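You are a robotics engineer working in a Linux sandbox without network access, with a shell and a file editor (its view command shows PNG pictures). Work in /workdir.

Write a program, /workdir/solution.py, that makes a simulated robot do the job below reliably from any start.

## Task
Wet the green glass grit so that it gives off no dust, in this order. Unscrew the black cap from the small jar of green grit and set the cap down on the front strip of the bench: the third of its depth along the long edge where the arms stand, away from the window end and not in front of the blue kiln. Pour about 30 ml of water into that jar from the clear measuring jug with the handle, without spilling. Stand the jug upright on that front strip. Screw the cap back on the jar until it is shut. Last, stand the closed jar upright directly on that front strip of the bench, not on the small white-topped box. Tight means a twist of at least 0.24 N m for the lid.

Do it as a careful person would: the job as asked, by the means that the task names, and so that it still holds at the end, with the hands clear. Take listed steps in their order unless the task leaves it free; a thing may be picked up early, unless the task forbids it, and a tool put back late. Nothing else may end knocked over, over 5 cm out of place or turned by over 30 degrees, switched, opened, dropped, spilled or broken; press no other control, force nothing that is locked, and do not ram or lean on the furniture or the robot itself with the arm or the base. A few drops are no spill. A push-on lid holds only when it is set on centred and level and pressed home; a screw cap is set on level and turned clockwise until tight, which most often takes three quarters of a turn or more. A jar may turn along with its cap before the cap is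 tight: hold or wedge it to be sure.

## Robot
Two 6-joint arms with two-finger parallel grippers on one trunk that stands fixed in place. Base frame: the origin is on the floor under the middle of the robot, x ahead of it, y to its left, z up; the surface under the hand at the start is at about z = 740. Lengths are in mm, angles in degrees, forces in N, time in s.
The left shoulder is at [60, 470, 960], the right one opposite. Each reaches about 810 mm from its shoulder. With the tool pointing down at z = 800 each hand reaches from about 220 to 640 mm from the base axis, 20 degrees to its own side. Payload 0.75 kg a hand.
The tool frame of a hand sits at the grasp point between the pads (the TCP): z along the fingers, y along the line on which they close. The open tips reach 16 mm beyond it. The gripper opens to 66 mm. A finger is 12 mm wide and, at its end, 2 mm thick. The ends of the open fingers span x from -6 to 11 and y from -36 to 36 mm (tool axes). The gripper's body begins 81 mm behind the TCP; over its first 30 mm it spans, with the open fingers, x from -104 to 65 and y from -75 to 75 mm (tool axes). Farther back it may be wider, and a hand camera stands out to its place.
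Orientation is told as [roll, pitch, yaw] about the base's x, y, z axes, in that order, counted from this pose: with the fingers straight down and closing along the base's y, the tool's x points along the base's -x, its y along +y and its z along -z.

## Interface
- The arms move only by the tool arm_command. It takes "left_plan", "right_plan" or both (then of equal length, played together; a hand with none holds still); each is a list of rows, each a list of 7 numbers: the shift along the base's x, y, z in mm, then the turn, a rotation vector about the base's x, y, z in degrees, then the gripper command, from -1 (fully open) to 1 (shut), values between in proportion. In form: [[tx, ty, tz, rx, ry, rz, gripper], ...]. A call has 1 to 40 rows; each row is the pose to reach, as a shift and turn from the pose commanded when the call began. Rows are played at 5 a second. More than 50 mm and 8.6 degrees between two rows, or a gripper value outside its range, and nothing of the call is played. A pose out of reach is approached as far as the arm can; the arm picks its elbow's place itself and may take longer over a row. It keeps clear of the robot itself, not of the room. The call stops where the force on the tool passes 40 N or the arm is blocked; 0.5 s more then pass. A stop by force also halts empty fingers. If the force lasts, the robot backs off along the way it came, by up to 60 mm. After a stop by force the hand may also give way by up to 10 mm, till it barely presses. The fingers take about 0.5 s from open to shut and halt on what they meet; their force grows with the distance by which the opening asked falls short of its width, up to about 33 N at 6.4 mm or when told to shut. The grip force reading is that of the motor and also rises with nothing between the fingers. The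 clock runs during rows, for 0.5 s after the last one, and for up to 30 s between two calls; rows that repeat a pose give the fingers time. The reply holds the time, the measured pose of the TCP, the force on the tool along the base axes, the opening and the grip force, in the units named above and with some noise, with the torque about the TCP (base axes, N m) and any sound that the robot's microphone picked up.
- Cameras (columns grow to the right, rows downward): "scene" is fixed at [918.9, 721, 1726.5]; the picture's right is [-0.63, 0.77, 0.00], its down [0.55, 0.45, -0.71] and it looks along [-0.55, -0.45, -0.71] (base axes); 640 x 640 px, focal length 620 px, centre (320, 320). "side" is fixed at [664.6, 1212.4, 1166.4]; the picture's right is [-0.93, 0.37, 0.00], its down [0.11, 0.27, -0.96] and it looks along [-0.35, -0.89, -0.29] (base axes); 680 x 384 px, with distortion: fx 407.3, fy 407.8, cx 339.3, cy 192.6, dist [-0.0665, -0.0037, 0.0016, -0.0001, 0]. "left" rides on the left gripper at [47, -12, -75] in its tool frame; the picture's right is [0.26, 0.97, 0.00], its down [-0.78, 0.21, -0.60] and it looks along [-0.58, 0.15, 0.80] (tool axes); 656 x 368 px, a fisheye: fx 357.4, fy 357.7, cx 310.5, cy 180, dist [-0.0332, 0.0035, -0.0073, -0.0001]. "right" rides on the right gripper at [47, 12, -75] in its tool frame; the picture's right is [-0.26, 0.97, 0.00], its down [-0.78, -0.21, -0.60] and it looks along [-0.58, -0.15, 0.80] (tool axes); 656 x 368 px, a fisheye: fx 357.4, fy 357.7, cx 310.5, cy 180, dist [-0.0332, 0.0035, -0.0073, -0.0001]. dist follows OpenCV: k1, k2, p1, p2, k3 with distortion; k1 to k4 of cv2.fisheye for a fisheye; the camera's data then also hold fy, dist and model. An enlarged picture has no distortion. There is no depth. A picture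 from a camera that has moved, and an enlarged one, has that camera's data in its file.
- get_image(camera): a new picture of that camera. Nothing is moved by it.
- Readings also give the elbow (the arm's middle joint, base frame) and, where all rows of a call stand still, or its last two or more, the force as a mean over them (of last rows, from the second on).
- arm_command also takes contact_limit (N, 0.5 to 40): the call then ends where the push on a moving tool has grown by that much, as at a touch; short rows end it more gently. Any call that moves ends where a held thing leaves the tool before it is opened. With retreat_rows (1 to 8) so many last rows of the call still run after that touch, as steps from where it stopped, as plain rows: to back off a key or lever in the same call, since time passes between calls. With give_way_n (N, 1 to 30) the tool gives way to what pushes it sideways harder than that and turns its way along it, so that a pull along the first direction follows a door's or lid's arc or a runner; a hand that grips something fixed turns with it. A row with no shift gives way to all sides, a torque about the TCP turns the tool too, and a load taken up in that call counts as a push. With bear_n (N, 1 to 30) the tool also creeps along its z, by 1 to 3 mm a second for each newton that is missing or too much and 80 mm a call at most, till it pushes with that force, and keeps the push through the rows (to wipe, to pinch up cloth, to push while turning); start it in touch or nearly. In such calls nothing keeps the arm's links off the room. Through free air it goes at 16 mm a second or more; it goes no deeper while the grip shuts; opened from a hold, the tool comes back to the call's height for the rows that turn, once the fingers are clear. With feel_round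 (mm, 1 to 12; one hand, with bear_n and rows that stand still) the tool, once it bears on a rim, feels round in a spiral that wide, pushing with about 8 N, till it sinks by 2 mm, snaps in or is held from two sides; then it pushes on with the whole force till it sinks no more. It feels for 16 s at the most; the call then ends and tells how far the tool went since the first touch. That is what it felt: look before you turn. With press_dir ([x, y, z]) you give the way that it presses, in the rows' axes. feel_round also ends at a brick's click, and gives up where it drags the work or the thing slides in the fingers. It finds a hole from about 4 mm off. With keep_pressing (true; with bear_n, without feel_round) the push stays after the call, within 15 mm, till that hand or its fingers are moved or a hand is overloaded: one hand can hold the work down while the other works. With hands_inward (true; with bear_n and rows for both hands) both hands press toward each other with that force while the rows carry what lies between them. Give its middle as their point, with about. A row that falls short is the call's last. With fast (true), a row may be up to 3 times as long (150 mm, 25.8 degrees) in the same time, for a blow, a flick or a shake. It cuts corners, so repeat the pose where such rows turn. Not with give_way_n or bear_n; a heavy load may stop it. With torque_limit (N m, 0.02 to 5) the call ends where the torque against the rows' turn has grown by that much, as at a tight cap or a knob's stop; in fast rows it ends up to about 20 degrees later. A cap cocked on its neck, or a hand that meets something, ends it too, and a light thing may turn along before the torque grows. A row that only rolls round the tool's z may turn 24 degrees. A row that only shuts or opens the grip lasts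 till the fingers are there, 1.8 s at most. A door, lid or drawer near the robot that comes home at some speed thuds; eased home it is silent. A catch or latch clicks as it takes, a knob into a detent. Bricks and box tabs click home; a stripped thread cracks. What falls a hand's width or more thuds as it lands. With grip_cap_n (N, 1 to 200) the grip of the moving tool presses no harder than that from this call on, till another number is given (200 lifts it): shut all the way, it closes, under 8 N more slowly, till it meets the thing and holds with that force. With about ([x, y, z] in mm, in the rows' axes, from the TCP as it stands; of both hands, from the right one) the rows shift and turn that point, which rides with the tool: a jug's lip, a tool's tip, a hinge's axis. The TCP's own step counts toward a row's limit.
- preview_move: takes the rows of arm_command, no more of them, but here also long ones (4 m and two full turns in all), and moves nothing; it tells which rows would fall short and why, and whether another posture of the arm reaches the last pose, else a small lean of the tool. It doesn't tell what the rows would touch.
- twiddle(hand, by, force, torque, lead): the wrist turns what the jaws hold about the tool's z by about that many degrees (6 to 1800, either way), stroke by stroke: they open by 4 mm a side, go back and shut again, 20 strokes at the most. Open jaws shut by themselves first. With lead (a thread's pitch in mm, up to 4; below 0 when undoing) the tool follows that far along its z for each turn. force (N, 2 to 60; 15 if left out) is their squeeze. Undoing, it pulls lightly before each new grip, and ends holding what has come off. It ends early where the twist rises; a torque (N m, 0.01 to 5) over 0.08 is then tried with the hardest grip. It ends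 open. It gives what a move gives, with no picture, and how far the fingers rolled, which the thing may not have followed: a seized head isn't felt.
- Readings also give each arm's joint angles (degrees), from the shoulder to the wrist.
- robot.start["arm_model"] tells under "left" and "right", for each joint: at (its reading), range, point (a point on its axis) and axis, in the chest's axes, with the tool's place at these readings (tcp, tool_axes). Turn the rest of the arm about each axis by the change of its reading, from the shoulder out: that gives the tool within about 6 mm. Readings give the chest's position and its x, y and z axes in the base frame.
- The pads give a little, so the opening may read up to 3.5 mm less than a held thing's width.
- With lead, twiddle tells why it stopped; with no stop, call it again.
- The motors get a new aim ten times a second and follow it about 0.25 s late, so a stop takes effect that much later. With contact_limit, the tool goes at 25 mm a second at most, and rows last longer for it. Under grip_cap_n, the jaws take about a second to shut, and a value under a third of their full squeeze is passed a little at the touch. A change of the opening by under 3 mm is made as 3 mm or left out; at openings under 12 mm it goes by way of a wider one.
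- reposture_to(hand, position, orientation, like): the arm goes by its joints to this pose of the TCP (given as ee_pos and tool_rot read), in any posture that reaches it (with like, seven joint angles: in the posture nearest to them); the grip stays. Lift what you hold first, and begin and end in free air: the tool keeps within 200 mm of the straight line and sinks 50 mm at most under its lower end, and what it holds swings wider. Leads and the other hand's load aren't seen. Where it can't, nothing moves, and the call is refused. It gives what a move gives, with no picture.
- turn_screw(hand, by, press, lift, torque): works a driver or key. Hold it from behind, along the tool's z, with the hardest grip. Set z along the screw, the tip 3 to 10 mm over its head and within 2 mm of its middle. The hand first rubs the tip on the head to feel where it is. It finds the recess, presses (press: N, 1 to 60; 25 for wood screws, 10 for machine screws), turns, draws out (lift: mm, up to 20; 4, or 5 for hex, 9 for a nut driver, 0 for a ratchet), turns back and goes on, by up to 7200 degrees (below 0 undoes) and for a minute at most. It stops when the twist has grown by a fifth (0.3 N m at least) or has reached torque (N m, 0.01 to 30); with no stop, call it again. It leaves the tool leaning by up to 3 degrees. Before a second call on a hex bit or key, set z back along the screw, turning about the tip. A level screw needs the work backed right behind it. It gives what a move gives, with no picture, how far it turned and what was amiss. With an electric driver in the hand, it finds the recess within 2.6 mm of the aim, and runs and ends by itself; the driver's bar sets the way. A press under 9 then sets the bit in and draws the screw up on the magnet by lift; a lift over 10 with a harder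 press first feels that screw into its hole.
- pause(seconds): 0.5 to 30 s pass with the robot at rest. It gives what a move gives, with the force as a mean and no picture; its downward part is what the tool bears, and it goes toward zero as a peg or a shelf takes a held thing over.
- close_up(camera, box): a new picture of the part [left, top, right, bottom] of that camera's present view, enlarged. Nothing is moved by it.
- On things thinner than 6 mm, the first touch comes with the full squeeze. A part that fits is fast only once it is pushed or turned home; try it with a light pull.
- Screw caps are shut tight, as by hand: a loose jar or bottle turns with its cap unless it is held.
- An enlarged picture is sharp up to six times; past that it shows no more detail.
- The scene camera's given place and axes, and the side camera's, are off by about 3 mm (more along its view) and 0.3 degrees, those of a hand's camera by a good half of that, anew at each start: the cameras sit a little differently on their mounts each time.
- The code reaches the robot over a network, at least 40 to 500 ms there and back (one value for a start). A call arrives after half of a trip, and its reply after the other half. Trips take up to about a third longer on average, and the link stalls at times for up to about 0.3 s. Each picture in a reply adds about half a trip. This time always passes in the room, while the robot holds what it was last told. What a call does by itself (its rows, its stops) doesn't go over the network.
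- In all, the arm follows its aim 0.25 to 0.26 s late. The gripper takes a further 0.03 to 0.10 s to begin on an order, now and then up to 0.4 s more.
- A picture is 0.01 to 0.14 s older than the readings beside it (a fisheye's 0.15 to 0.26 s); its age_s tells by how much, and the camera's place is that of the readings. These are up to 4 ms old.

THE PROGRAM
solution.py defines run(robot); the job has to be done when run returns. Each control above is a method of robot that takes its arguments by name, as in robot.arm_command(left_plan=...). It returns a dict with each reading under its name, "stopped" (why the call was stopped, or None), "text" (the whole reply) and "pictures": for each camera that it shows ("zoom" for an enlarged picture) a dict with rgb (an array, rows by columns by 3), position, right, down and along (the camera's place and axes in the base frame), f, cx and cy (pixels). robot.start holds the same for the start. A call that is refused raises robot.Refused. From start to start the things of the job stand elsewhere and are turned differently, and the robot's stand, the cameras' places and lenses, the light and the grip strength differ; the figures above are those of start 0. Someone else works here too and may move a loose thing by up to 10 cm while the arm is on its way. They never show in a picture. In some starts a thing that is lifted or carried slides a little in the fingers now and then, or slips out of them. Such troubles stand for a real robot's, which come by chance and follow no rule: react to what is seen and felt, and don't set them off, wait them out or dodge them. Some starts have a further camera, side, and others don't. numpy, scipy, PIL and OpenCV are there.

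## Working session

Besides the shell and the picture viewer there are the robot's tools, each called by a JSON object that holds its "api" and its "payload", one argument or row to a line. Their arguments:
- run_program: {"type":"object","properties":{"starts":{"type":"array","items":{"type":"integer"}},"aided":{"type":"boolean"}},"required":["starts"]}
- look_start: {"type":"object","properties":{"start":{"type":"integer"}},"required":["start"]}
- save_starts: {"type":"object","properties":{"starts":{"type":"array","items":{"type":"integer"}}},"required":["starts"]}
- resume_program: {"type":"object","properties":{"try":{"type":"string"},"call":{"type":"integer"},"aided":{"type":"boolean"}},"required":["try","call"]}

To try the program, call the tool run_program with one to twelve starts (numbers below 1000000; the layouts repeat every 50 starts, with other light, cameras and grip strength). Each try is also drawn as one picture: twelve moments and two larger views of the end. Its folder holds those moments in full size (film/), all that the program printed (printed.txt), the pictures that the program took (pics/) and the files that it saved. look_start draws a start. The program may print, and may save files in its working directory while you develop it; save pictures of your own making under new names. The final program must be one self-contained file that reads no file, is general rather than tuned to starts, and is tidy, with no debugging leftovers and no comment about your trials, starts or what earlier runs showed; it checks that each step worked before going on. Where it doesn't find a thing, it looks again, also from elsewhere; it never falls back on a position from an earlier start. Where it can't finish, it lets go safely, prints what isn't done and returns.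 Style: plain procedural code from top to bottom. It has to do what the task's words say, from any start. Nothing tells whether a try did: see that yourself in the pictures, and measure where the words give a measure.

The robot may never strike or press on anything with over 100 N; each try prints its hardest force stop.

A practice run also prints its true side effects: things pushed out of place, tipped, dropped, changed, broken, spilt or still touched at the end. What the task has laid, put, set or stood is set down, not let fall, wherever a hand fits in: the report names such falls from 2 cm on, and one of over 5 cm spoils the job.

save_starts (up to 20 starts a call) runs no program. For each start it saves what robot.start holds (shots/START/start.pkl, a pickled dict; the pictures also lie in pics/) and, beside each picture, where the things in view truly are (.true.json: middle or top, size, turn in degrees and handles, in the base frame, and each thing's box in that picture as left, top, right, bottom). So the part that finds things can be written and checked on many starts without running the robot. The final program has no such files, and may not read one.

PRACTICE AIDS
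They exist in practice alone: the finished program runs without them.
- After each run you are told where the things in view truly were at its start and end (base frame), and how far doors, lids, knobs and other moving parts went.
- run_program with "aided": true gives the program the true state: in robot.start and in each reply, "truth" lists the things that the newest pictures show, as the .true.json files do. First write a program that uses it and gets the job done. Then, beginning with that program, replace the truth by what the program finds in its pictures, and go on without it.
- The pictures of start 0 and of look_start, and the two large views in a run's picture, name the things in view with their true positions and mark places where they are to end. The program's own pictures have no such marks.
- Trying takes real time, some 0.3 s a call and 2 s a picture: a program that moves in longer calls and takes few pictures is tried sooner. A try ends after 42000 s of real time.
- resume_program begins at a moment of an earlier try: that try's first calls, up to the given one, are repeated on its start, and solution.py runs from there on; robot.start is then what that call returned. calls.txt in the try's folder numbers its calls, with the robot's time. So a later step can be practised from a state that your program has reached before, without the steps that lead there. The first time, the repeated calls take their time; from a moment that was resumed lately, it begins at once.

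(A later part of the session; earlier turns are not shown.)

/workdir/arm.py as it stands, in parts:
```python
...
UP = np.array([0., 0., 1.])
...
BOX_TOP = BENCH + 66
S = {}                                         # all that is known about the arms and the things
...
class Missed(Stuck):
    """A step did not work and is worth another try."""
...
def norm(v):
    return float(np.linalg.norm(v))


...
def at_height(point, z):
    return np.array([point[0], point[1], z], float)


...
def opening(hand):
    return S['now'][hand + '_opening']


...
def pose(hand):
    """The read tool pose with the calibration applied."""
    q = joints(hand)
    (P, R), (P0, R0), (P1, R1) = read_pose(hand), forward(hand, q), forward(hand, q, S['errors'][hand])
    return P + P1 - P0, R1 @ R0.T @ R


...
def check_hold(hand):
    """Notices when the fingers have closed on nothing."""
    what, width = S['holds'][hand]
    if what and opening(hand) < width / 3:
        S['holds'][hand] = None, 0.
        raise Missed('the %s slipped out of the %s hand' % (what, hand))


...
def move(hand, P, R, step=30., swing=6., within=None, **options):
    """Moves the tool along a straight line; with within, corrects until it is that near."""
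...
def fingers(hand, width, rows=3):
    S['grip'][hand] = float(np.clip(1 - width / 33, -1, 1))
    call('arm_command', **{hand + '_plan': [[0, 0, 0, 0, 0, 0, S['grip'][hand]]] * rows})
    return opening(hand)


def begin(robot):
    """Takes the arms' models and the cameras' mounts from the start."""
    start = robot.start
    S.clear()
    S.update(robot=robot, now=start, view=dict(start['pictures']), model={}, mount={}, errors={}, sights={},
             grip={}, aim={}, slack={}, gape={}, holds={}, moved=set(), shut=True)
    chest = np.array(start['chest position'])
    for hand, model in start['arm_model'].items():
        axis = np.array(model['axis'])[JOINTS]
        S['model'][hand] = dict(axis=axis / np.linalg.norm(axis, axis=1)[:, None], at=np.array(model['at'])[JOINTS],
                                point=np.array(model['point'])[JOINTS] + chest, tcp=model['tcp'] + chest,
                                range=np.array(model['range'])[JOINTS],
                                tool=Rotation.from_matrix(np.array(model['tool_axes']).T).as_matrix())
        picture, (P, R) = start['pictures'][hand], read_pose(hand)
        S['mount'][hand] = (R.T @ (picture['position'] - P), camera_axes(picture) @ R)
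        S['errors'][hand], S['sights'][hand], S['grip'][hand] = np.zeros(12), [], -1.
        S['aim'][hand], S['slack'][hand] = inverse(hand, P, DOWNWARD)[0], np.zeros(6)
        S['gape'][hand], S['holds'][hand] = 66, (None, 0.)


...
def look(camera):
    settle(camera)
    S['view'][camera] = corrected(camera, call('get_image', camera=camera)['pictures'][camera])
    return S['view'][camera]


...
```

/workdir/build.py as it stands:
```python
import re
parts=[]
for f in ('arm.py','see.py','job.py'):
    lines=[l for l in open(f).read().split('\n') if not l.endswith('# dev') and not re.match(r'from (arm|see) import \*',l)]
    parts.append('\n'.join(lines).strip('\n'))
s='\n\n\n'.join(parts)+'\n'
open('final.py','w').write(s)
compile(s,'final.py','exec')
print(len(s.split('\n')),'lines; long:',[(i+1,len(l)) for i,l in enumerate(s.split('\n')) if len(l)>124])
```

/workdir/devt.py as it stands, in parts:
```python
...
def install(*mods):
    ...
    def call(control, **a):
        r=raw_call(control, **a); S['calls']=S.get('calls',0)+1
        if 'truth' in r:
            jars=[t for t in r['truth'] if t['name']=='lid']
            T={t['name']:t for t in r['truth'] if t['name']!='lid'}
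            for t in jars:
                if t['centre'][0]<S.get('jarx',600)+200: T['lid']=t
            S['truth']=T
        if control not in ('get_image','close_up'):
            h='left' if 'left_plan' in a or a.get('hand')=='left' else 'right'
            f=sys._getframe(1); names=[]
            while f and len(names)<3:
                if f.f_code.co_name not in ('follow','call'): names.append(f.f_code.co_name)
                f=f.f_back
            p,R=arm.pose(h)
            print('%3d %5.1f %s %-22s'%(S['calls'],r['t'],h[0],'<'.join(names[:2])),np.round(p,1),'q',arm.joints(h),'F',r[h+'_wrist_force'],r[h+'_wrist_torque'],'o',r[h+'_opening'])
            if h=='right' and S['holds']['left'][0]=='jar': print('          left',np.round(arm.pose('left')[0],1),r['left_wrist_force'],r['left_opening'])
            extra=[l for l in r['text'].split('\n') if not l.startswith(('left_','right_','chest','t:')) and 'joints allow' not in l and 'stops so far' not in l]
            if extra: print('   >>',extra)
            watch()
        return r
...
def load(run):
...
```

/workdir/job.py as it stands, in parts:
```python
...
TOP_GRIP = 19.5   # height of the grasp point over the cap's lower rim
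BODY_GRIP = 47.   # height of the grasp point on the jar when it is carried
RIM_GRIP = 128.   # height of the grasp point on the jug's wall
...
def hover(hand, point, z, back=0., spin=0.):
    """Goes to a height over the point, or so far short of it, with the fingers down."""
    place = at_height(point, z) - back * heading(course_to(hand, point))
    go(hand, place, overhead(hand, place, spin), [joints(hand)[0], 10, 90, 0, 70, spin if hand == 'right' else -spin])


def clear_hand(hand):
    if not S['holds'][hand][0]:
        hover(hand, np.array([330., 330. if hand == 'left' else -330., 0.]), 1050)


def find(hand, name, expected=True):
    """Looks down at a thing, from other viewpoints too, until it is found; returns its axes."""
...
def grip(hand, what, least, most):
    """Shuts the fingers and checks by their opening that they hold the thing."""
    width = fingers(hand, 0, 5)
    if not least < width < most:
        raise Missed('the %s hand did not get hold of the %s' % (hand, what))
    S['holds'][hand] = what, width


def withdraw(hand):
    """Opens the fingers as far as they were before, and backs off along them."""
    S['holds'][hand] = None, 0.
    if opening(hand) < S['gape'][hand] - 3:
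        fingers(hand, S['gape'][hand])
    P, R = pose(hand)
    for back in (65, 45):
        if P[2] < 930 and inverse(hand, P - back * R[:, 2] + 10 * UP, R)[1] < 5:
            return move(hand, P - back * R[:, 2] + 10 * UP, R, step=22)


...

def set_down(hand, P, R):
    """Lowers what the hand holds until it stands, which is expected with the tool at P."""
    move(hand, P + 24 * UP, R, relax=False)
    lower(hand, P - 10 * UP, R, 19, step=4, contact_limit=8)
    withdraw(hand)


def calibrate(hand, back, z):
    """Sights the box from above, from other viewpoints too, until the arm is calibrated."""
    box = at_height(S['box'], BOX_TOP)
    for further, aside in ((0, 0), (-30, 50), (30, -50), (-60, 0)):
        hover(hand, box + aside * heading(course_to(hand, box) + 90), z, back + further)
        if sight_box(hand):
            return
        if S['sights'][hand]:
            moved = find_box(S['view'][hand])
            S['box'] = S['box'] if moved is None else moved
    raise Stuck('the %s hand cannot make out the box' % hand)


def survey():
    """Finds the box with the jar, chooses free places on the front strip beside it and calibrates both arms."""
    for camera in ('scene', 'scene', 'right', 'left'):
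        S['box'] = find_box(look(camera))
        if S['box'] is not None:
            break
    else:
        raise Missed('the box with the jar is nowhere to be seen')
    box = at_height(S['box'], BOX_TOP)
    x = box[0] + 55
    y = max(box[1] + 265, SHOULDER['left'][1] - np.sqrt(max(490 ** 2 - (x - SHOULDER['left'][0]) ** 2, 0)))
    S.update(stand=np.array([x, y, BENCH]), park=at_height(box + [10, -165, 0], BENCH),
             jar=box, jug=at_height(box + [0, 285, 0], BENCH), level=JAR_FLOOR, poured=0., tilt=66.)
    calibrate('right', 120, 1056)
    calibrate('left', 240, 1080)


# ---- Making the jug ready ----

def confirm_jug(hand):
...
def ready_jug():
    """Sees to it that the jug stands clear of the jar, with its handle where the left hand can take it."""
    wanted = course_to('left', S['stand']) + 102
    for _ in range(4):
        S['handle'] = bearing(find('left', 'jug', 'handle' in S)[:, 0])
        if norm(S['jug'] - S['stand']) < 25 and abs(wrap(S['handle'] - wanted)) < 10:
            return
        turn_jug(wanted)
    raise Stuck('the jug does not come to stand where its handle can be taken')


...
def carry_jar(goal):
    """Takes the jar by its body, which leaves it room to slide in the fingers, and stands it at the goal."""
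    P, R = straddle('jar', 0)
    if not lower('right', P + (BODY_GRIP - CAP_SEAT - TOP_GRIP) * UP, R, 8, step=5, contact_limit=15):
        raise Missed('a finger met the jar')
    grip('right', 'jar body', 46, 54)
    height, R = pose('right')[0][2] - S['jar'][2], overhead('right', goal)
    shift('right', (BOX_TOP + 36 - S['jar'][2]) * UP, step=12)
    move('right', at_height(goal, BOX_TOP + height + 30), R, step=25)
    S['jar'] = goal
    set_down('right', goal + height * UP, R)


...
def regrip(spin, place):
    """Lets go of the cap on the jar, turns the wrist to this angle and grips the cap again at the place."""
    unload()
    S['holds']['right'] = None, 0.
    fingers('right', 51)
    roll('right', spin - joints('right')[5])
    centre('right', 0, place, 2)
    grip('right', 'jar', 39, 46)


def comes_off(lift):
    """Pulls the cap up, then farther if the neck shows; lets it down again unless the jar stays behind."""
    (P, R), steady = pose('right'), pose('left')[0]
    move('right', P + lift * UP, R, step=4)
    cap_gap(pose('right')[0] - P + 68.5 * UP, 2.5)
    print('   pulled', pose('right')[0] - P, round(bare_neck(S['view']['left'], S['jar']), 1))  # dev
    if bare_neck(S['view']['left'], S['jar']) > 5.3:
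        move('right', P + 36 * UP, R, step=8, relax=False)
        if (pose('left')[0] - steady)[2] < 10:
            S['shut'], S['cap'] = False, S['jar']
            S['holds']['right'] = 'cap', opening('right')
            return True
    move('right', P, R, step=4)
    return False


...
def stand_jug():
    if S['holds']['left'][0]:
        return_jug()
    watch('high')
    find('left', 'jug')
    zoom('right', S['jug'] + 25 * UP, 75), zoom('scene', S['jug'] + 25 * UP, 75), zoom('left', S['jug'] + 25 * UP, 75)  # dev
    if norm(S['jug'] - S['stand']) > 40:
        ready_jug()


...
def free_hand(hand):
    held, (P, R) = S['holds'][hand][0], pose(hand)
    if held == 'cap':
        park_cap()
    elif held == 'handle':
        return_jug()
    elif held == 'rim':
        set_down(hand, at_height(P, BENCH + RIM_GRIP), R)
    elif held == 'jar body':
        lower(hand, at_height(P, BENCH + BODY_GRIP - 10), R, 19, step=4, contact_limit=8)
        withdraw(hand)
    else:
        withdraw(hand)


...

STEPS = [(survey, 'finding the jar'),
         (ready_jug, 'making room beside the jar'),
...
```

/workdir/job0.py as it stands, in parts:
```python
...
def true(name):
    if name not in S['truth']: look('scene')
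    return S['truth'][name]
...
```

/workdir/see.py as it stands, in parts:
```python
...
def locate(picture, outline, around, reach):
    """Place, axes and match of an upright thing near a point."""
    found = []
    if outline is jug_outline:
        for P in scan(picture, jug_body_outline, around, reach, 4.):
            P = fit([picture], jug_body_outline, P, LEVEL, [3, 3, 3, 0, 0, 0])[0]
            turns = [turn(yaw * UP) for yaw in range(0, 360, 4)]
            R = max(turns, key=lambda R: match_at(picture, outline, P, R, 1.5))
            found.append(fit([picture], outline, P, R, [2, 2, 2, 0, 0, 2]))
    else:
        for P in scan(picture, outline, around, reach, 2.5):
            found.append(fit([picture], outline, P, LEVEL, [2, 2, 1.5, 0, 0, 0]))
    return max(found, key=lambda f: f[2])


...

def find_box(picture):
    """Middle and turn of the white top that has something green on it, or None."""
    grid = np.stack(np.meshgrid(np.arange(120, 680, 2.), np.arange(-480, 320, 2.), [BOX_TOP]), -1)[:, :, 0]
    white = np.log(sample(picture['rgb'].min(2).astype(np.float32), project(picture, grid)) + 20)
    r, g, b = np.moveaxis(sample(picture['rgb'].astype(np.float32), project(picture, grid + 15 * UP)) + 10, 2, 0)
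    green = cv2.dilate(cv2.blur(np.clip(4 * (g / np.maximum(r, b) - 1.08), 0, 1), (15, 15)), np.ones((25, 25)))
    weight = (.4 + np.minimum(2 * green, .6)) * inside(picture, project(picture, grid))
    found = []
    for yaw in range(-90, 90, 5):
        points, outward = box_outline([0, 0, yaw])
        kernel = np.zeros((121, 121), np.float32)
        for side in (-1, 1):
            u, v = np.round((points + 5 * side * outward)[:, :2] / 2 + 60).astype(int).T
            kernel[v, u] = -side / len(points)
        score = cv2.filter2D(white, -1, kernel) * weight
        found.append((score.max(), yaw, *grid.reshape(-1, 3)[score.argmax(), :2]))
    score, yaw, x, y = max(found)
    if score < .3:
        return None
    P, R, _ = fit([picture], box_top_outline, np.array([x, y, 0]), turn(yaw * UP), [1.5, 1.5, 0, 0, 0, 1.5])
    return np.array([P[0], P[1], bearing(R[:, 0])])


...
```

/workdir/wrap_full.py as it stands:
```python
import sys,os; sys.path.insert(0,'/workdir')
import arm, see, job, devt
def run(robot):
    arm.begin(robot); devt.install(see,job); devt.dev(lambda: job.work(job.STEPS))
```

```bash
cd /workdir; python3 - <<'E'
import re
def sub(f,a,b,n=1):
    s=open(f).read(); assert s.count(a)==n,(f,a,s.count(a)); open(f,'w').write(s.replace(a,b))
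# holds: only what is held
sub('arm.py','''    what, width = S['holds'][hand]
    if what and opening(hand) < width / 3:
        S['holds'][hand] = None, 0.
        raise Missed('the %s slipped out of the %s hand' % (what, hand))''','''    what = S['holds'][hand]
    if what and opening(hand) < .8:
        S['holds'][hand] = None
        raise Missed('the %s slipped out of the %s hand' % (what, hand))''')
sub('arm.py',"S['gape'][hand], S['holds'][hand] = 66, (None, 0.)","S['gape'][hand], S['holds'][hand] = 66, None")
sub('job.py',"if not S['holds'][hand][0]:","if not S['holds'][hand]:")
sub('job.py','''    width = fingers(hand, 0, 5)
    if not least < width < most:
        raise Missed('the %s hand did not get hold of the %s' % (hand, what))
    S['holds'][hand] = what, width''','''    if not least < fingers(hand, 0, 5) < most:
        raise Missed('the %s hand did not get hold of the %s' % (hand, what))
    S['holds'][hand] = what''')
sub('job.py',"S['holds'][hand] = None, 0.","S['holds'][hand] = None")
sub('job.py',"S['holds']['right'] = None, 0.","S['holds']['right'] = None")
sub('job.py','''            S['shut'], S['cap'] = False, S['jar']
            S['holds']['right'] = 'cap', opening('right')
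''','''            S['shut'], S['cap'], S['holds']['right'] = False, S['jar'], 'cap'
''')
sub('job.py',"if S['holds']['left'][0]:","if S['holds']['left']:")
sub('job.py',"held, (P, R) = S['holds'][hand][0], pose(hand)","held, (P, R) = S['holds'][hand], pose(hand)")
sub('devt.py',"S['holds']['left'][0]=='jar'","S['holds']['left']=='jar'")
# jar carry
sub('job.py',"BODY_GRIP = 47.","BODY_GRIP = 35.")
sub('job.py','''def set_down(hand, P, R):
    """Lowers what the hand holds until it stands, which is expected with the tool at P."""
    move(hand, P + 24 * UP, R, relax=False)''','''def set_down(hand, P, R, margin=24):
    """Lowers what the hand holds until it stands, which is expected with the tool at P or up to the margin higher."""
    move(hand, P + margin * UP, R, relax=False)''')
sub('job.py',"    set_down('right', goal + height * UP, R)","    set_down('right', goal + height * UP, R, min(60, BOX_TOP + 24 - goal[2]))")
# box
sub('see.py','''def find_box(picture):
    """Middle and turn of the white top that has something green on it, or None."""''','''def find_box(picture, near=None):
    """Middle and turn of the white top that has something green on it, or None. Near a guess, a part of it will do."""''')
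sub('see.py','''    found = []
    for yaw in range(-90, 90, 5):
''','''    found, yaws, least = [], np.arange(-90, 90, 5), .3
    if near is not None:
        weight, yaws, least = np.linalg.norm(grid[..., :2] - near[:2], axis=2) < 70, near[2] + np.arange(-9, 10, 3), .25
    for yaw in yaws:
''')
sub('see.py',"    if score < .3:\n","    print('   find_box', round(score, 2), yaw, x, y)  # dev\n    if score < least:\n")
sub('job.py','''    box = at_height(S['box'], BOX_TOP)
    for further, aside in ((0, 0), (-30, 50), (30, -50), (-60, 0)):
        hover(''','''    for further, aside in ((0, 0), (-30, 50), (30, -50), (-60, 0)):
        box = at_height(S['box'], BOX_TOP)
        hover(''')
sub('job.py','''        if S['sights'][hand]:
            moved = find_box(S['view'][hand])
            S['box'] = S['box'] if moved is None else moved
''','''        moved = find_box(S['view'][hand] if S['sights'][hand] else look('scene'))
        S['box'] = S['box'] if moved is None else moved
''')
sub('job.py','''def survey():
    """Finds the box with the jar, chooses free places on the front strip beside it and calibrates both arms."""
    for camera in ('scene', 'scene', 'right', 'left'):
        S['box'] = find_box(look(camera))
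        if S['box'] is not None:
            break
    else:
        raise Missed('the box with the jar is nowhere to be seen')
''','''def spot_box():
    """Finds the box by the fixed camera; if need be with the arms out of its view and a hand's camera to guide it."""
    box = find_box(look('scene'))
    if box is None:
        rough = find_box(look('right'))
        clear_hand('left')
        clear_hand('right')
        box = find_box(look('scene'), rough)
        box = rough if box is None else box
    if box is None:
        raise Missed('the box with the jar is nowhere to be seen')
    return box


def survey():
    """Finds the box with the jar, chooses free places on the front strip, calibrates both arms and finds the jug."""
    S['box'] = spot_box()
''')
sub('job.py',"    calibrate('left', 240, 1080)\n\n\n# ---- Making","    calibrate('left', 240, 1080)\n    find('left', 'jug', False)\n\n\n# ---- Making")
sub('job.py',"find('left', 'jug', 'handle' in S)","find('left', 'jug')")
sub('job.py',"(survey, 'finding the jar')","(survey, 'finding the jar and the jug')")
E
grep -n "holds" arm.py see.py job.py
cat > t75.py <<'E'
import pickle,json,glob,os,numpy as np,arm,see,sys,io,contextlib
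from multiprocessing import Pool
np.set_printoptions(precision=1,suppress=True,linewidth=200)
def one(n):
    st=pickle.load(open('shots/%d/start.pkl'%n,'rb'))
    T=None
    for f in glob.glob('shots/%d/pics/*.true.json'%(n%50))+glob.glob('shots/%d/pics/*.true.json'%n):
        j=json.load(open(f)); j=j if isinstance(j,list) else j.get('things',j)
        for t in j:
            if t['name']=='dark lens box': T=np.r_[t['centre'][:2],0]
    o='%4d'%n
    def fb(cam,near=None):
        s=io.StringIO()
        with contextlib.redirect_stdout(s): b=see.find_box(st['pictures'][cam],near)
        return b,'  %s %s %s'%(cam,s.getvalue().split()[1],None if b is None else b-T)
    b,t=fb('scene'); o+=t
    r,t=fb('right'); o+=t
    b2,t=fb('scene',r); o+=t
    bad=b is None or b2 is None or np.abs(b-b2).max()>2 or np.hypot(*(b-T)[:2])>12 or r is None
    return o+(' <<<' if bad else '')
with Pool(4) as p:
    L=list(p.imap(one,sorted(int(x) for x in os.listdir('shots'))))
print('\n'.join(l for l in L if l.endswith('<')))
print(len(L),'scene scores',np.sort([float(l.split()[2]) for l in L])[:15])
E
python3 t75.py
```

```text
arm.py:18:SLACK = np.array([.08, .9, .2, .1, .06, .12])  # how far friction holds each joint back
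arm.py:134:    what = S['holds'][hand]
arm.py:136:        S['holds'][hand] = None
arm.py:275:             grip={}, aim={}, slack={}, gape={}, holds={}, moved=set(), shut=True)
arm.py:287:        S['gape'][hand], S['holds'][hand] = 66, None
job.py:66:    if not S['holds'][hand]:
job.py:90:    S['holds'][hand] = what
job.py:95:    S['holds'][hand] = None
job.py:119:    """Lowers what the hand holds until it stands, which is expected with the tool at P or up to the margin higher."""
job.py:306:    """A picture from the hand that holds the jar, which also tells where the jar now is."""
job.py:351:    S['holds']['right'] = None
job.py:367:            S['shut'], S['cap'], S['holds']['right'] = False, S['jar'], 'cap'
job.py:608:    """Reads from the water's height how much the jar holds; the grit takes up part of the room."""
job.py:663:    if S['holds']['left']:
job.py:686:    """Lowers the right hand by its shoulder alone, which leaves the other joints where their friction holds them."""
job.py:791:    held, (P, R) = S['holds'][hand], pose(hand)
   2  scene 0.52 [-11.4  -8.1   0.3]  right 0.51 [ 7.2 -6.7  0.2]  scene 0.97 [-11.3  -8.1   0.3] <<<
   5  scene 0.87 [-4.9  0.1 -0.3]  right 0.21 None  scene 0.87 [-4.9  0.1 -0.3] <<<
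   7  scene 0.92 [-10.1   7.8  -0. ]  right 0.49 [-20.3  29.4   1.4]  scene 0.88 [-10.1   7.8  -0. ] <<<
  11  scene 0.84 [ -1.7 -12.4  -0.3]  right 0.55 [ -0.4 -12.3  -0.8]  scene 1.06 [ -1.7 -12.4  -0.3] <<<
  20  scene 0.61 [ 3.6  9.5 -0.3]  right 0.24 None  scene 0.61 [ 3.6  9.5 -0.3] <<<
  24  scene 0.62 [-6.2 -6.   0.1]  right 0.2 None  scene 0.62 [-6.2 -6.   0.1] <<<
  26  scene 1.02 [ 3.   4.4 -0.2]  right 0.17 None  scene 1.02 [ 3.   4.4 -0.2] <<<
  29  scene 0.67 [10.1 10.2  0.7]  right 0.2 None  scene 0.67 [10.1 10.2  0.7] <<<
  35  scene 0.84 [6.3 0.1 0.1]  right 0.28 None  scene 0.84 [6.3 0.1 0.1] <<<
  37  scene 0.54 [ 4.8 14.8 -0.1]  right 0.76 [ 8.2 27.6 -0.1]  scene 0.96 [ 4.8 14.8 -0. ] <<<
 304  scene 0.22 None  right 0.75 [ 8.2 -1.6  3.4]  scene 0.43 [2.1 0.3 1. ] <<<
 405  scene 0.69 [ 1.6 -9.  -0.5]  right 0.25 None  scene 0.69 [ 1.6 -9.  -0.5] <<<
 408  scene 0.96 [8.9 8.1 0.4]  right 0.75 [-10.3  -9.8  -2.4]  scene 0.96 [9.  8.1 0.4] <<<
 410  scene 0.6 [9.6 9.2 0.1]  right 0.62 [ 49.7 -44.7   2.6]  scene 0.99 [9.6 9.2 0.1] <<<
 416  scene 0.18 None  right 0.56 [-6.5  8.5 -1.6]  scene 0.24 None <<<
 424  scene 0.97 [11.3  6.2 -0.2]  right 0.19 None  scene 0.97 [11.3  6.2 -0.2] <<<
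 426  scene 1.03 [-5.6 -2.6 -0.1]  right 0.28 None  scene 1.03 [-5.6 -2.6 -0.1] <<<
 429  scene 0.86 [10.3 -4.5  0.1]  right 0.22 None  scene 0.86 [10.3 -4.5  0.1] <<<
 431  scene 0.86 [12.4  2.7  0.2]  right 0.19 None  scene 0.86 [12.4  2.7  0.2] <<<
 432  scene 0.87 [ 14.  -15.8   0.1]  right 0.54 [10.2  8.3 -2.9]  scene 0.87 [ 13.9 -15.8   0.2] <<<
 433  scene 0.52 [ -3.6 -18.5   0.6]  right 0.3 [-12.1  11.3  -2.7]  scene 1.02 [ -3.6 -18.6   0.6] <<<
 704  scene 0.41 [11.6  5.9  0.2]  right 0.59 [ 9.6 -2.9  3.3]  scene 0.82 [11.6  5.8  0.2] <<<
100 scene scores [0.2 0.2 0.4 0.4 0.4 0.5 0.5 0.5 0.5 0.5 0.5 0.5 0.5 0.5 0.5]
```

```bash
cd /workdir; python3 - <<'E'
s=open('job.py').read()
a="R, min(60, BOX_TOP + 24 - goal[2]))"
assert a in s
open('job.py','w').write(s.replace(a,"R, 55 if goal[2] < BOX_TOP else 24)"))
E
python3 build.py; python3 -m pyflakes final.py 2>/dev/null; cp wrap_full.py solution.py
```

```text
1512 lines; long: []
```

{"api": "run_program", "payload": {
  "starts": [1003,304,416,331,221,453,61,433,410,432],
  "aided": true
}}

```text
start 1003: the program ran to its end; ended at 428 s after 235 calls; force stops 0; side effects: none; picture: runs/049_start1003/film.png
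truly, at the start (base frame, mm): green frit jar middle [430.0, -200.0, 842.0], turned -90.0 degrees; lid middle [430.0, -200.0, 876.0], turned -90.0 degrees; bench front strip top [450.0, 100.0, 740.0], turned -90.0 degrees; measuring jug middle [468.0, 162.0, 812.0], turned 1.0 degrees; dark lens box middle [430.0, -200.0, 773.0], turned -90.0 degrees
truly, at the end (base frame, mm): green frit jar middle [439.0, -367.0, 776.0], turned -113.0 degrees; lid middle [439.0, -367.0, 810.0], turned -19.0 degrees; bench front strip top [450.0, 100.0, 740.0], turned -90.0 degrees; measuring jug middle [476.0, 233.0, 812.0], turned 70.0 degrees; dark lens box middle [430.0, -200.0, 773.0], turned -90.0 degrees; lighter button middle [605.0, 187.0, 761.0], slid to -0.0 (shut 0.0, open 6.0); spark lighter middle [605.0, 158.0, 750.0], turned -90.0 degrees; coral base on its handle middle [624.0, 491.0, 767.0], turned -90.0 degrees
truly, parts that move: ultraviolet lamp slider slides from 0 (shut) to 8 (open) mm: -0 at the start, -0 to -0 on the way, -0 at the end; lighter button slides from 0 (shut) to 6 (open) mm: -0 at the start, -0 to -0 on the way, -0 at the end; tweezer arm turns from 0 (shut) to 5 (open) degrees: -0 at the start, -0 to -0 on the way, -0 at the end; kiln door turns from 0 (shut) to 92 (open) degrees: 0 at the start, 0 to 0 on the way, 0 at the end; kiln rod flap turns from 0 (shut) to 120 (open) degrees: -0 at the start, -0 to -0 on the way, -0 at the end; top drawer slides from 0 (shut) to 290 (open) mm: 0 at the start, 0 to 0 on the way, 0 at the end

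start 304: the program ran to its end; ended at 403 s after 239 calls; force stops 0; side effects: none; picture: runs/049_start304/film.png
truly, at the start (base frame, mm): green frit jar middle [430.0, -200.0, 842.0], turned -90.0 degrees; lid middle [430.0, -200.0, 876.0], turned -90.0 degrees; bench front strip top [450.0, 100.0, 740.0], turned -90.0 degrees; measuring jug middle [463.0, -17.0, 812.0], turned 9.0 degrees; dark lens box middle [430.0, -200.0, 773.0], turned -90.0 degrees
truly, at the end (base frame, mm): green frit jar middle [440.0, -365.0, 776.0], turned -119.0 degrees; lid middle [440.0, -365.0, 810.0], turned -23.0 degrees; bench front strip top [450.0, 100.0, 740.0], turned -90.0 degrees; measuring jug middle [477.0, 243.0, 812.0], turned 79.0 degrees; dark lens box middle [430.0, -200.0, 773.0], turned -90.0 degrees; lighter button middle [605.0, 187.0, 761.0], slid to -0.0 (shut 0.0, open 6.0); spark lighter middle [605.0, 158.0, 750.0], turned -90.0 degrees; coral base on its handle middle [624.0, 491.0, 767.0], turned -90.0 degrees
truly, parts that move: lighter button slides from 0 (shut) to 6 (open) mm: -0 at the start, -0 to -0 on the way, -0 at the end; ultraviolet lamp slider slides from 0 (shut) to 8 (open) mm: -0 at the start, -0 to -0 on the way, -0 at the end; tweezer arm turns from 0 (shut) to 5 (open) degrees: -0 at the start, -0 to -0 on the way, -0 at the end; kiln door turns from 0 (shut) to 92 (open) degrees: 0 at the start, 0 to 0 on the way, 0 at the end; kiln rod flap turns from 0 (shut) to 120 (open) degrees: -0 at the start, -0 to -0 on the way, -0 at the end; top drawer slides from 0 (shut) to 290 (open) mm: 0 at the start, 0 to 0 on the way, 0 at the end

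start 416: the program ran to its end; ended at 408 s after 239 calls; force stops 0; side effects: none; picture: runs/049_start416/film.png
truly, at the start (base frame, mm): green frit jar middle [380.0, -100.0, 842.0], turned -90.0 degrees; lid middle [380.0, -100.0, 876.0], turned -90.0 degrees; bench front strip top [400.0, 200.0, 740.0], turned -90.0 degrees; measuring jug middle [362.0, 244.0, 812.0], turned 153.0 degrees; dark lens box middle [380.0, -100.0, 773.0], turned -90.0 degrees; lighter button middle [555.0, 287.0, 761.0], slid to -0.0 (shut 0.0, open 6.0); ultraviolet lamp slider middle [555.0, 21.0, 769.0], slid to -0.0 (shut 0.0, open 8.0); spark lighter middle [555.0, 258.0, 750.0], turned -90.0 degrees; ultraviolet hand lamp middle [555.0, 23.0, 754.0], turned -90.0 degrees
truly, at the end (base frame, mm): green frit jar middle [390.0, -269.0, 776.0], turned -107.0 degrees; lid middle [390.0, -269.0, 810.0], turned -52.0 degrees; bench front strip top [400.0, 200.0, 740.0], turned -90.0 degrees; measuring jug middle [449.0, 195.0, 812.0], turned 55.0 degrees; lighter button middle [555.0, 287.0, 761.0], slid to -0.0 (shut 0.0, open 6.0); spark lighter middle [555.0, 258.0, 750.0], turned -90.0 degrees; dark lens box middle [380.0, -100.0, 773.0], turned -90.0 degrees; glass mashing tweezers middle [600.0, 275.0, 748.0], turned -90.0 degrees; tweezer arm middle [612.0, 253.0, 748.0], turned to -0.0 degrees (shut 0.0, open 5.0); coral base on its handle middle [574.0, 591.0, 767.0], turned -90.0 degrees; tungsten pick middle [645.0, 290.0, 747.0], turned -90.0 degrees; scrap glass tin middle [600.0, -285.0, 770.0], turned -90.0 degrees; graphite reamer middle [675.0, 288.0, 749.0], turned -90.0 degrees
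truly, parts that move: lighter button slides from 0 (shut) to 6 (open) mm: -0 at the start, -0 to -0 on the way, -0 at the end; ultraviolet lamp slider slides from 0 (shut) to 8 (open) mm: -0 at the start, -0 to -0 on the way, -0 at the end; tweezer arm turns from 0 (shut) to 5 (open) degrees: -0 at the start, -0 to -0 on the way, -0 at the end; kiln door turns from 0 (shut) to 92 (open) degrees: 0 at the start, 0 to 0 on the way, 0 at the end; kiln rod flap turns from 0 (shut) to 120 (open) degrees: -0 at the start, -0 to -0 on the way, -0 at the end; top drawer slides from 0 (shut) to 290 (open) mm: 0 at the start, 0 to 0 on the way, 0 at the end

start 331: the program ran to its end; ended at 427 s after 235 calls; force stops 0; side effects: none; picture: runs/049_start331/film.png
truly, at the start (base frame, mm): green frit jar middle [330.0, -200.0, 842.0], turned -90.0 degrees; lid middle [330.0, -200.0, 876.0], turned -90.0 degrees; bench front strip top [350.0, 100.0, 740.0], turned -90.0 degrees; measuring jug middle [318.0, 41.0, 812.0], turned -98.0 degrees; ultraviolet lamp slider middle [505.0, -79.0, 769.0], slid to -0.0 (shut 0.0, open 8.0); dark lens box middle [330.0, -200.0, 773.0], turned -90.0 degrees; lighter button middle [505.0, 187.0, 761.0], slid to -0.0 (shut 0.0, open 6.0); ultraviolet hand lamp middle [505.0, -77.0, 754.0], turned -90.0 degrees; spark lighter middle [505.0, 158.0, 750.0], turned -90.0 degrees; glass mashing tweezers middle [550.0, 175.0, 748.0], turned -90.0 degrees; tweezer arm middle [562.0, 153.0, 748.0], turned to -0.0 degrees (shut 0.0, open 5.0)
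truly, at the end (base frame, mm): green frit jar middle [339.0, -366.0, 776.0], turned -122.0 degrees; lid middle [339.0, -366.0, 810.0], turned -32.0 degrees; bench front strip top [350.0, 100.0, 740.0], turned -90.0 degrees; measuring jug middle [385.0, 116.0, 812.0], turned 47.0 degrees; coral base on its handle middle [524.0, 491.0, 767.0], turned -90.0 degrees; lighter button middle [505.0, 187.0, 761.0], slid to -0.0 (shut 0.0, open 6.0); spark lighter middle [505.0, 158.0, 750.0], turned -90.0 degrees; dark lens box middle [329.0, -199.0, 773.0], turned -90.0 degrees; glass mashing tweezers middle [550.0, 175.0, 748.0], turned -90.0 degrees; tungsten pick middle [595.0, 190.0, 747.0], turned -90.0 degrees; tweezer arm middle [562.0, 153.0, 748.0], turned to -0.0 degrees (shut 0.0, open 5.0); graphite reamer middle [625.0, 188.0, 749.0], turned -90.0 degrees; scrap glass tin middle [550.0, -385.0, 770.0], turned -90.0 degrees
truly, parts that move: ultraviolet lamp slider slides from 0 (shut) to 8 (open) mm: -0 at the start, -0 to -0 on the way, -0 at the end; lighter button slides from 0 (shut) to 6 (open) mm: -0 at the start, -0 to -0 on the way, -0 at the end; tweezer arm turns from 0 (shut) to 5 (open) degrees: -0 at the start, -0 to -0 on the way, -0 at the end; kiln door turns from 0 (shut) to 92 (open) degrees: 0 at the start, 0 to 0 on the way, 0 at the end; kiln rod flap turns from 0 (shut) to 120 (open) degrees: -0 at the start, -0 to -0 on the way, -0 at the end; top drawer slides from 0 (shut) to 290 (open) mm: 0 at the start, 0 to 0 on the way, 0 at the end

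start 221: the program ran to its end; ended at 446 s after 262 calls; force stops 0; side effects: none; picture: runs/049_start221/film.png
truly, at the start (base frame, mm): green frit jar middle [430.0, -150.0, 842.0], turned -90.0 degrees; lid middle [430.0, -150.0, 876.0], turned -90.0 degrees; bench front strip top [450.0, 150.0, 740.0], turned -90.0 degrees; measuring jug middle [422.0, 82.0, 812.0], turned -43.0 degrees; dark lens box middle [430.0, -150.0, 773.0], turned -90.0 degrees; lid middle [685.0, -145.0, 810.0], turned -90.0 degrees; quench jar middle [675.0, -230.0, 790.0], turned -90.0 degrees
truly, at the end (base frame, mm): green frit jar middle [442.0, -314.0, 776.0], turned -108.0 degrees; lid middle [442.0, -314.0, 810.0], turned -23.0 degrees; bench front strip top [450.0, 150.0, 740.0], turned -90.0 degrees; measuring jug middle [482.0, 258.0, 812.0], turned 79.0 degrees; dark lens box middle [430.0, -150.0, 773.0], turned -90.0 degrees; lighter button middle [605.0, 237.0, 761.0], slid to -0.0 (shut 0.0, open 6.0); spark lighter middle [605.0, 208.0, 750.0], turned -90.0 degrees; coral base on its handle middle [624.0, 541.0, 767.0], turned -90.0 degrees; glass mashing tweezers middle [650.0, 225.0, 748.0], turned -90.0 degrees
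truly, parts that move: ultraviolet lamp slider slides from 0 (shut) to 8 (open) mm: -0 at the start, -0 to -0 on the way, -0 at the end; lighter button slides from 0 (shut) to 6 (open) mm: -0 at the start, -0 to -0 on the way, -0 at the end; tweezer arm turns from 0 (shut) to 5 (open) degrees: -0 at the start, -0 to -0 on the way, -0 at the end; kiln door turns from 0 (shut) to 92 (open) degrees: 0 at the start, 0 to 0 on the way, 0 at the end; kiln rod flap turns from 0 (shut) to 120 (open) degrees: -0 at the start, -0 to -0 on the way, -0 at the end; top drawer slides from 0 (shut) to 290 (open) mm: 0 at the start, 0 to 0 on the way, 0 at the end

start 453: the program ran to its end; ended at 409 s after 239 calls; force stops 0; side effects: none; picture: runs/049_start453/film.png
truly, at the start (base frame, mm): green frit jar middle [430.0, -200.0, 842.0], turned -90.0 degrees; lid middle [430.0, -200.0, 876.0], turned -90.0 degrees; bench front strip top [450.0, 100.0, 740.0], turned -90.0 degrees; measuring jug middle [468.0, 162.0, 812.0], turned 1.0 degrees; dark lens box middle [430.0, -200.0, 773.0], turned -90.0 degrees
truly, at the end (base frame, mm): green frit jar middle [442.0, -363.0, 776.0], turned -110.0 degrees; lid middle [442.0, -363.0, 810.0], turned -17.0 degrees; bench front strip top [450.0, 100.0, 740.0], turned -90.0 degrees; measuring jug middle [483.0, 232.0, 812.0], turned 74.0 degrees; dark lens box middle [430.0, -200.0, 773.0], turned -90.0 degrees; lighter button middle [605.0, 187.0, 761.0], slid to -0.0 (shut 0.0, open 6.0); spark lighter middle [605.0, 157.0, 750.0], turned -90.0 degrees; coral base on its handle middle [624.0, 491.0, 767.0], turned -90.0 degrees
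truly, parts that move: ultraviolet lamp slider slides from 0 (shut) to 8 (open) mm: -0 at the start, -0 to -0 on the way, -0 at the end; lighter button slides from 0 (shut) to 6 (open) mm: -0 at the start, -0 to -0 on the way, -0 at the end; tweezer arm turns from 0 (shut) to 5 (open) degrees: -0 at the start, -0 to -0 on the way, -0 at the end; kiln door turns from 0 (shut) to 92 (open) degrees: 0 at the start, 0 to 0 on the way, 0 at the end; kiln rod flap turns from 0 (shut) to 120 (open) degrees: -0 at the start, -0 to -0 on the way, -0 at the end; top drawer slides from 0 (shut) to 290 (open) mm: 0 at the start, 0 to 0 on the way, 0 at the end

start 61: the program ran to its end; ended at 545 s after 344 calls; force stops 0; side effects: none; picture: runs/049_start61/film.png
truly, at the start (base frame, mm): green frit jar middle [380.0, -200.0, 842.0], turned -90.0 degrees; lid middle [380.0, -200.0, 876.0], turned -90.0 degrees; bench front strip top [400.0, 100.0, 740.0], turned -90.0 degrees; measuring jug middle [370.0, 185.0, 812.0], turned 159.0 degrees; dark lens box middle [380.0, -200.0, 773.0], turned -90.0 degrees; ultraviolet lamp slider middle [555.0, -79.0, 769.0], slid to -0.0 (shut 0.0, open 8.0); lighter button middle [555.0, 187.0, 761.0], slid to -0.0 (shut 0.0, open 6.0); ultraviolet hand lamp middle [555.0, -77.0, 754.0], turned -90.0 degrees
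truly, at the end (base frame, mm): green frit jar middle [391.0, -362.0, 776.0], turned -113.0 degrees; lid middle [391.0, -362.0, 810.0], turned 147.0 degrees; bench front strip top [400.0, 100.0, 740.0], turned -90.0 degrees; measuring jug middle [453.0, 200.0, 812.0], turned 57.0 degrees; dark lens box middle [379.0, -200.0, 773.0], turned -90.0 degrees; coral base on its handle middle [574.0, 491.0, 767.0], turned -90.0 degrees; lighter button middle [555.0, 187.0, 761.0], slid to -0.0 (shut 0.0, open 6.0); spark lighter middle [555.0, 157.0, 750.0], turned -90.0 degrees; glass mashing tweezers middle [600.0, 175.0, 748.0], turned -90.0 degrees; tungsten pick middle [645.0, 190.0, 747.0], turned -90.0 degrees; tweezer arm middle [612.0, 153.0, 748.0], turned to -0.0 degrees (shut 0.0, open 5.0)
truly, parts that move: ultraviolet lamp slider slides from 0 (shut) to 8 (open) mm: -0 at the start, -0 to -0 on the way, -0 at the end; lighter button slides from 0 (shut) to 6 (open) mm: -0 at the start, -0 to -0 on the way, -0 at the end; tweezer arm turns from 0 (shut) to 5 (open) degrees: -0 at the start, -0 to -0 on the way, -0 at the end; kiln door turns from 0 (shut) to 92 (open) degrees: 0 at the start, 0 to 0 on the way, 0 at the end; kiln rod flap turns from 0 (shut) to 120 (open) degrees: -0 at the start, -0 to -0 on the way, -0 at the end; top drawer slides from 0 (shut) to 290 (open) mm: 0 at the start, 0 to 0 on the way, 0 at the end

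start 433: the program ran to its end; ended at 381 s after 223 calls; force stops 0; side effects: none; picture: runs/049_start433/film.png
truly, at the start (base frame, mm): green frit jar middle [330.0, -150.0, 842.0], turned -90.0 degrees; lid middle [330.0, -150.0, 876.0], turned -90.0 degrees; bench front strip top [350.0, 150.0, 740.0], turned -90.0 degrees; measuring jug middle [301.0, 81.0, 812.0], turned -25.0 degrees; dark lens box middle [330.0, -150.0, 773.0], turned -90.0 degrees; lid middle [585.0, -145.0, 810.0], turned -90.0 degrees; quench jar middle [575.0, -230.0, 790.0], turned -90.0 degrees; lid middle [600.0, -80.0, 810.0], turned -90.0 degrees; ultraviolet hand lamp middle [505.0, -27.0, 754.0], turned -90.0 degrees; lighter button middle [505.0, 237.0, 761.0], slid to -0.0 (shut 0.0, open 6.0); coral frit jar middle [585.0, -145.0, 776.0], turned -90.0 degrees; scrap glass tin middle [550.0, -335.0, 770.0], turned -90.0 degrees; spark lighter middle [505.0, 208.0, 750.0], turned -90.0 degrees; cobalt frit jar middle [600.0, -80.0, 776.0], turned -90.0 degrees; coral rod end middle [558.0, -335.0, 747.0], turned -84.0 degrees
truly, at the end (base frame, mm): green frit jar middle [342.0, -320.0, 776.0], turned -115.0 degrees; lid middle [342.0, -320.0, 810.0], turned -25.0 degrees; bench front strip top [350.0, 150.0, 740.0], turned -90.0 degrees; measuring jug middle [392.0, 131.0, 812.0], turned 46.0 degrees; lighter button middle [505.0, 237.0, 761.0], slid to -0.0 (shut 0.0, open 6.0); spark lighter middle [505.0, 208.0, 750.0], turned -90.0 degrees; coral base on its handle middle [524.0, 541.0, 767.0], turned -90.0 degrees; glass mashing tweezers middle [550.0, 225.0, 748.0], turned -90.0 degrees; dark lens box middle [330.0, -150.0,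 773.0], turned -90.0 degrees; tweezer arm middle [562.0, 203.0, 748.0], turned to -0.0 degrees (shut 0.0, open 5.0); tungsten pick middle [595.0, 240.0, 747.0], turned -90.0 degrees; graphite reamer middle [625.0, 238.0, 749.0], turned -90.0 degrees
truly, parts that move: lighter button slides from 0 (shut) to 6 (open) mm: -0 at the start, -0 to -0 on the way, -0 at the end; tweezer arm turns from 0 (shut) to 5 (open) degrees: -0 at the start, -0 to -0 on the way, -0 at the end; ultraviolet lamp slider slides from 0 (shut) to 8 (open) mm: -0 at the start, -0 to -0 on the way, -0 at the end; kiln door turns from 0 (shut) to 92 (open) degrees: 0 at the start, 0 to 0 on the way, 0 at the end; kiln rod flap turns from 0 (shut) to 120 (open) degrees: -0 at the start, -0 to -0 on the way, -0 at the end; top drawer slides from 0 (shut) to 290 (open) mm: 0 at the start, 0 to 0 on the way, 0 at the end

start 410: the program ran to its end; ended at 489 s after 227 calls; force stops 0; side effects: none; picture: runs/049_start410/film.png
truly, at the start (base frame, mm): green frit jar middle [380.0, -100.0, 842.0], turned -90.0 degrees; lid middle [380.0, -100.0, 876.0], turned -90.0 degrees; bench front strip top [400.0, 200.0, 740.0], turned -90.0 degrees; measuring jug middle [381.0, 150.0, 812.0], turned 134.0 degrees; dark lens box middle [380.0, -100.0, 773.0], turned -90.0 degrees; ultraviolet lamp slider middle [555.0, 21.0, 769.0], slid to -0.0 (shut 0.0, open 8.0)
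truly, at the end (base frame, mm): green frit jar middle [386.0, -268.0, 776.0], turned -110.0 degrees; lid middle [386.0, -268.0, 810.0], turned -15.0 degrees; bench front strip top [400.0, 200.0, 740.0], turned -90.0 degrees; measuring jug middle [438.0, 192.0, 812.0], turned 73.0 degrees; lighter button middle [555.0, 287.0, 761.0], slid to -0.0 (shut 0.0, open 6.0); spark lighter middle [555.0, 258.0, 750.0], turned -90.0 degrees; dark lens box middle [380.0, -99.0, 773.0], turned -90.0 degrees; glass mashing tweezers middle [600.0, 275.0, 748.0], turned -90.0 degrees; tweezer arm middle [612.0, 253.0, 748.0], turned to -0.0 degrees (shut 0.0, open 5.0); coral base on its handle middle [574.0, 591.0, 767.0], turned -90.0 degrees; tungsten pick middle [645.0, 290.0, 747.0], turned -90.0 degrees; scrap glass tin middle [600.0, -285.0, 770.0], turned -90.0 degrees
truly, parts that move: ultraviolet lamp slider slides from 0 (shut) to 8 (open) mm: -0 at the start, -0 to -0 on the way, -0 at the end; lighter button slides from 0 (shut) to 6 (open) mm: -0 at the start, -0 to -0 on the way, -0 at the end; tweezer arm turns from 0 (shut) to 5 (open) degrees: -0 at the start, -0 to -0 on the way, -0 at the end; kiln rod flap turns from 0 (shut) to 120 (open) degrees: -0 at the start, -0 to -0 on the way, -0 at the end; kiln door turns from 0 (shut) to 92 (open) degrees: 0 at the start, 0 to 0 on the way, 0 at the end

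start 432: the program ran to its end; ended at 380 s after 219 calls; force stops 0; side effects: none; picture: runs/049_start432/film.png
truly, at the start (base frame, mm): green frit jar middle [430.0, -150.0, 842.0], turned -90.0 degrees; lid middle [430.0, -150.0, 876.0], turned -90.0 degrees; bench front strip top [450.0, 150.0, 740.0], turned -90.0 degrees; measuring jug middle [411.0, 117.0, 812.0], turned 38.0 degrees; dark lens box middle [430.0, -150.0, 773.0], turned -90.0 degrees; ultraviolet lamp slider middle [605.0, -29.0, 769.0], slid to -0.0 (shut 0.0, open 8.0)
truly, at the end (base frame, mm): green frit jar middle [444.0, -313.0, 776.0], turned -108.0 degrees; lid middle [444.0, -313.0, 810.0], turned -23.0 degrees; bench front strip top [450.0, 150.0, 740.0], turned -90.0 degrees; measuring jug middle [486.0, 287.0, 812.0], turned 68.0 degrees; dark lens box middle [430.0, -149.0, 773.0], turned -90.0 degrees; lighter button middle [605.0, 237.0, 761.0], slid to -0.0 (shut 0.0, open 6.0); spark lighter middle [605.0, 208.0, 750.0], turned -90.0 degrees; coral base on its handle middle [624.0, 541.0, 767.0], turned -90.0 degrees; scrap glass tin middle [650.0, -335.0, 770.0], turned -90.0 degrees
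truly, parts that move: ultraviolet lamp slider slides from 0 (shut) to 8 (open) mm: -0 at the start, -0 to -0 on the way, -0 at the end; lighter button slides from 0 (shut) to 6 (open) mm: -0 at the start, -0 to -0 on the way, -0 at the end; tweezer arm turns from 0 (shut) to 5 (open) degrees: -0 at the start, -0 to -0 on the way, -0 at the end; kiln door turns from 0 (shut) to 92 (open) degrees: 0 at the start, 0 to 0 on the way, 0 at the end; kiln rod flap turns from 0 (shut) to 120 (open) degrees: -0 at the start, -0 to -0 on the way, -0 at the end; top drawer slides from 0 (shut) to 290 (open) mm: 0 at the start, 0 to 0 on the way, 0 at the end
```

```bash
cd /workdir; cp final.py solution.py; for d in runs/049_*; do echo "$d: $(grep -E 'TROUBLE|Done|Stopped|turned ' $d/out.txt | tr '\n' '|' | cut -c1-400)"; done; ls runs | grep -E '^04[6-8]'
```

```text
runs/049_start1003:    turned 266 slit 0.07|Done: about 31 ml of water are in the jar, and it is shut.|
runs/049_start221:    turned 264 slit -0.01|Done: about 30 ml of water are in the jar, and it is shut.|
runs/049_start304:    turned 266 slit 0.01|Done: about 30 ml of water are in the jar, and it is shut.|
runs/049_start331:    turned 271 slit -0.01|Done: about 28 ml of water are in the jar, and it is shut.|
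runs/049_start410:    turned 272 slit 0.12|Done: about 30 ml of water are in the jar, and it is shut.|
runs/049_start416:    turned 308 slit 0.0|Done: about 28 ml of water are in the jar, and it is shut.|
runs/049_start432:    turned 264 slit 0.21|Done: about 28 ml of water are in the jar, and it is shut.|
runs/049_start433:    turned 269 slit 0.11|Done: about 31 ml of water are in the jar, and it is shut.|
runs/049_start453:    turned 267 slit -0.02|Done: about 29 ml of water are in the jar, and it is shut.|
runs/049_start61: TROUBLE shut_jar the thread did not take|TROUBLE shut_jar the thread did not take|   turned 269 slit -0.02|Done: about 30 ml of water are in the jar, and it is shut.|
```

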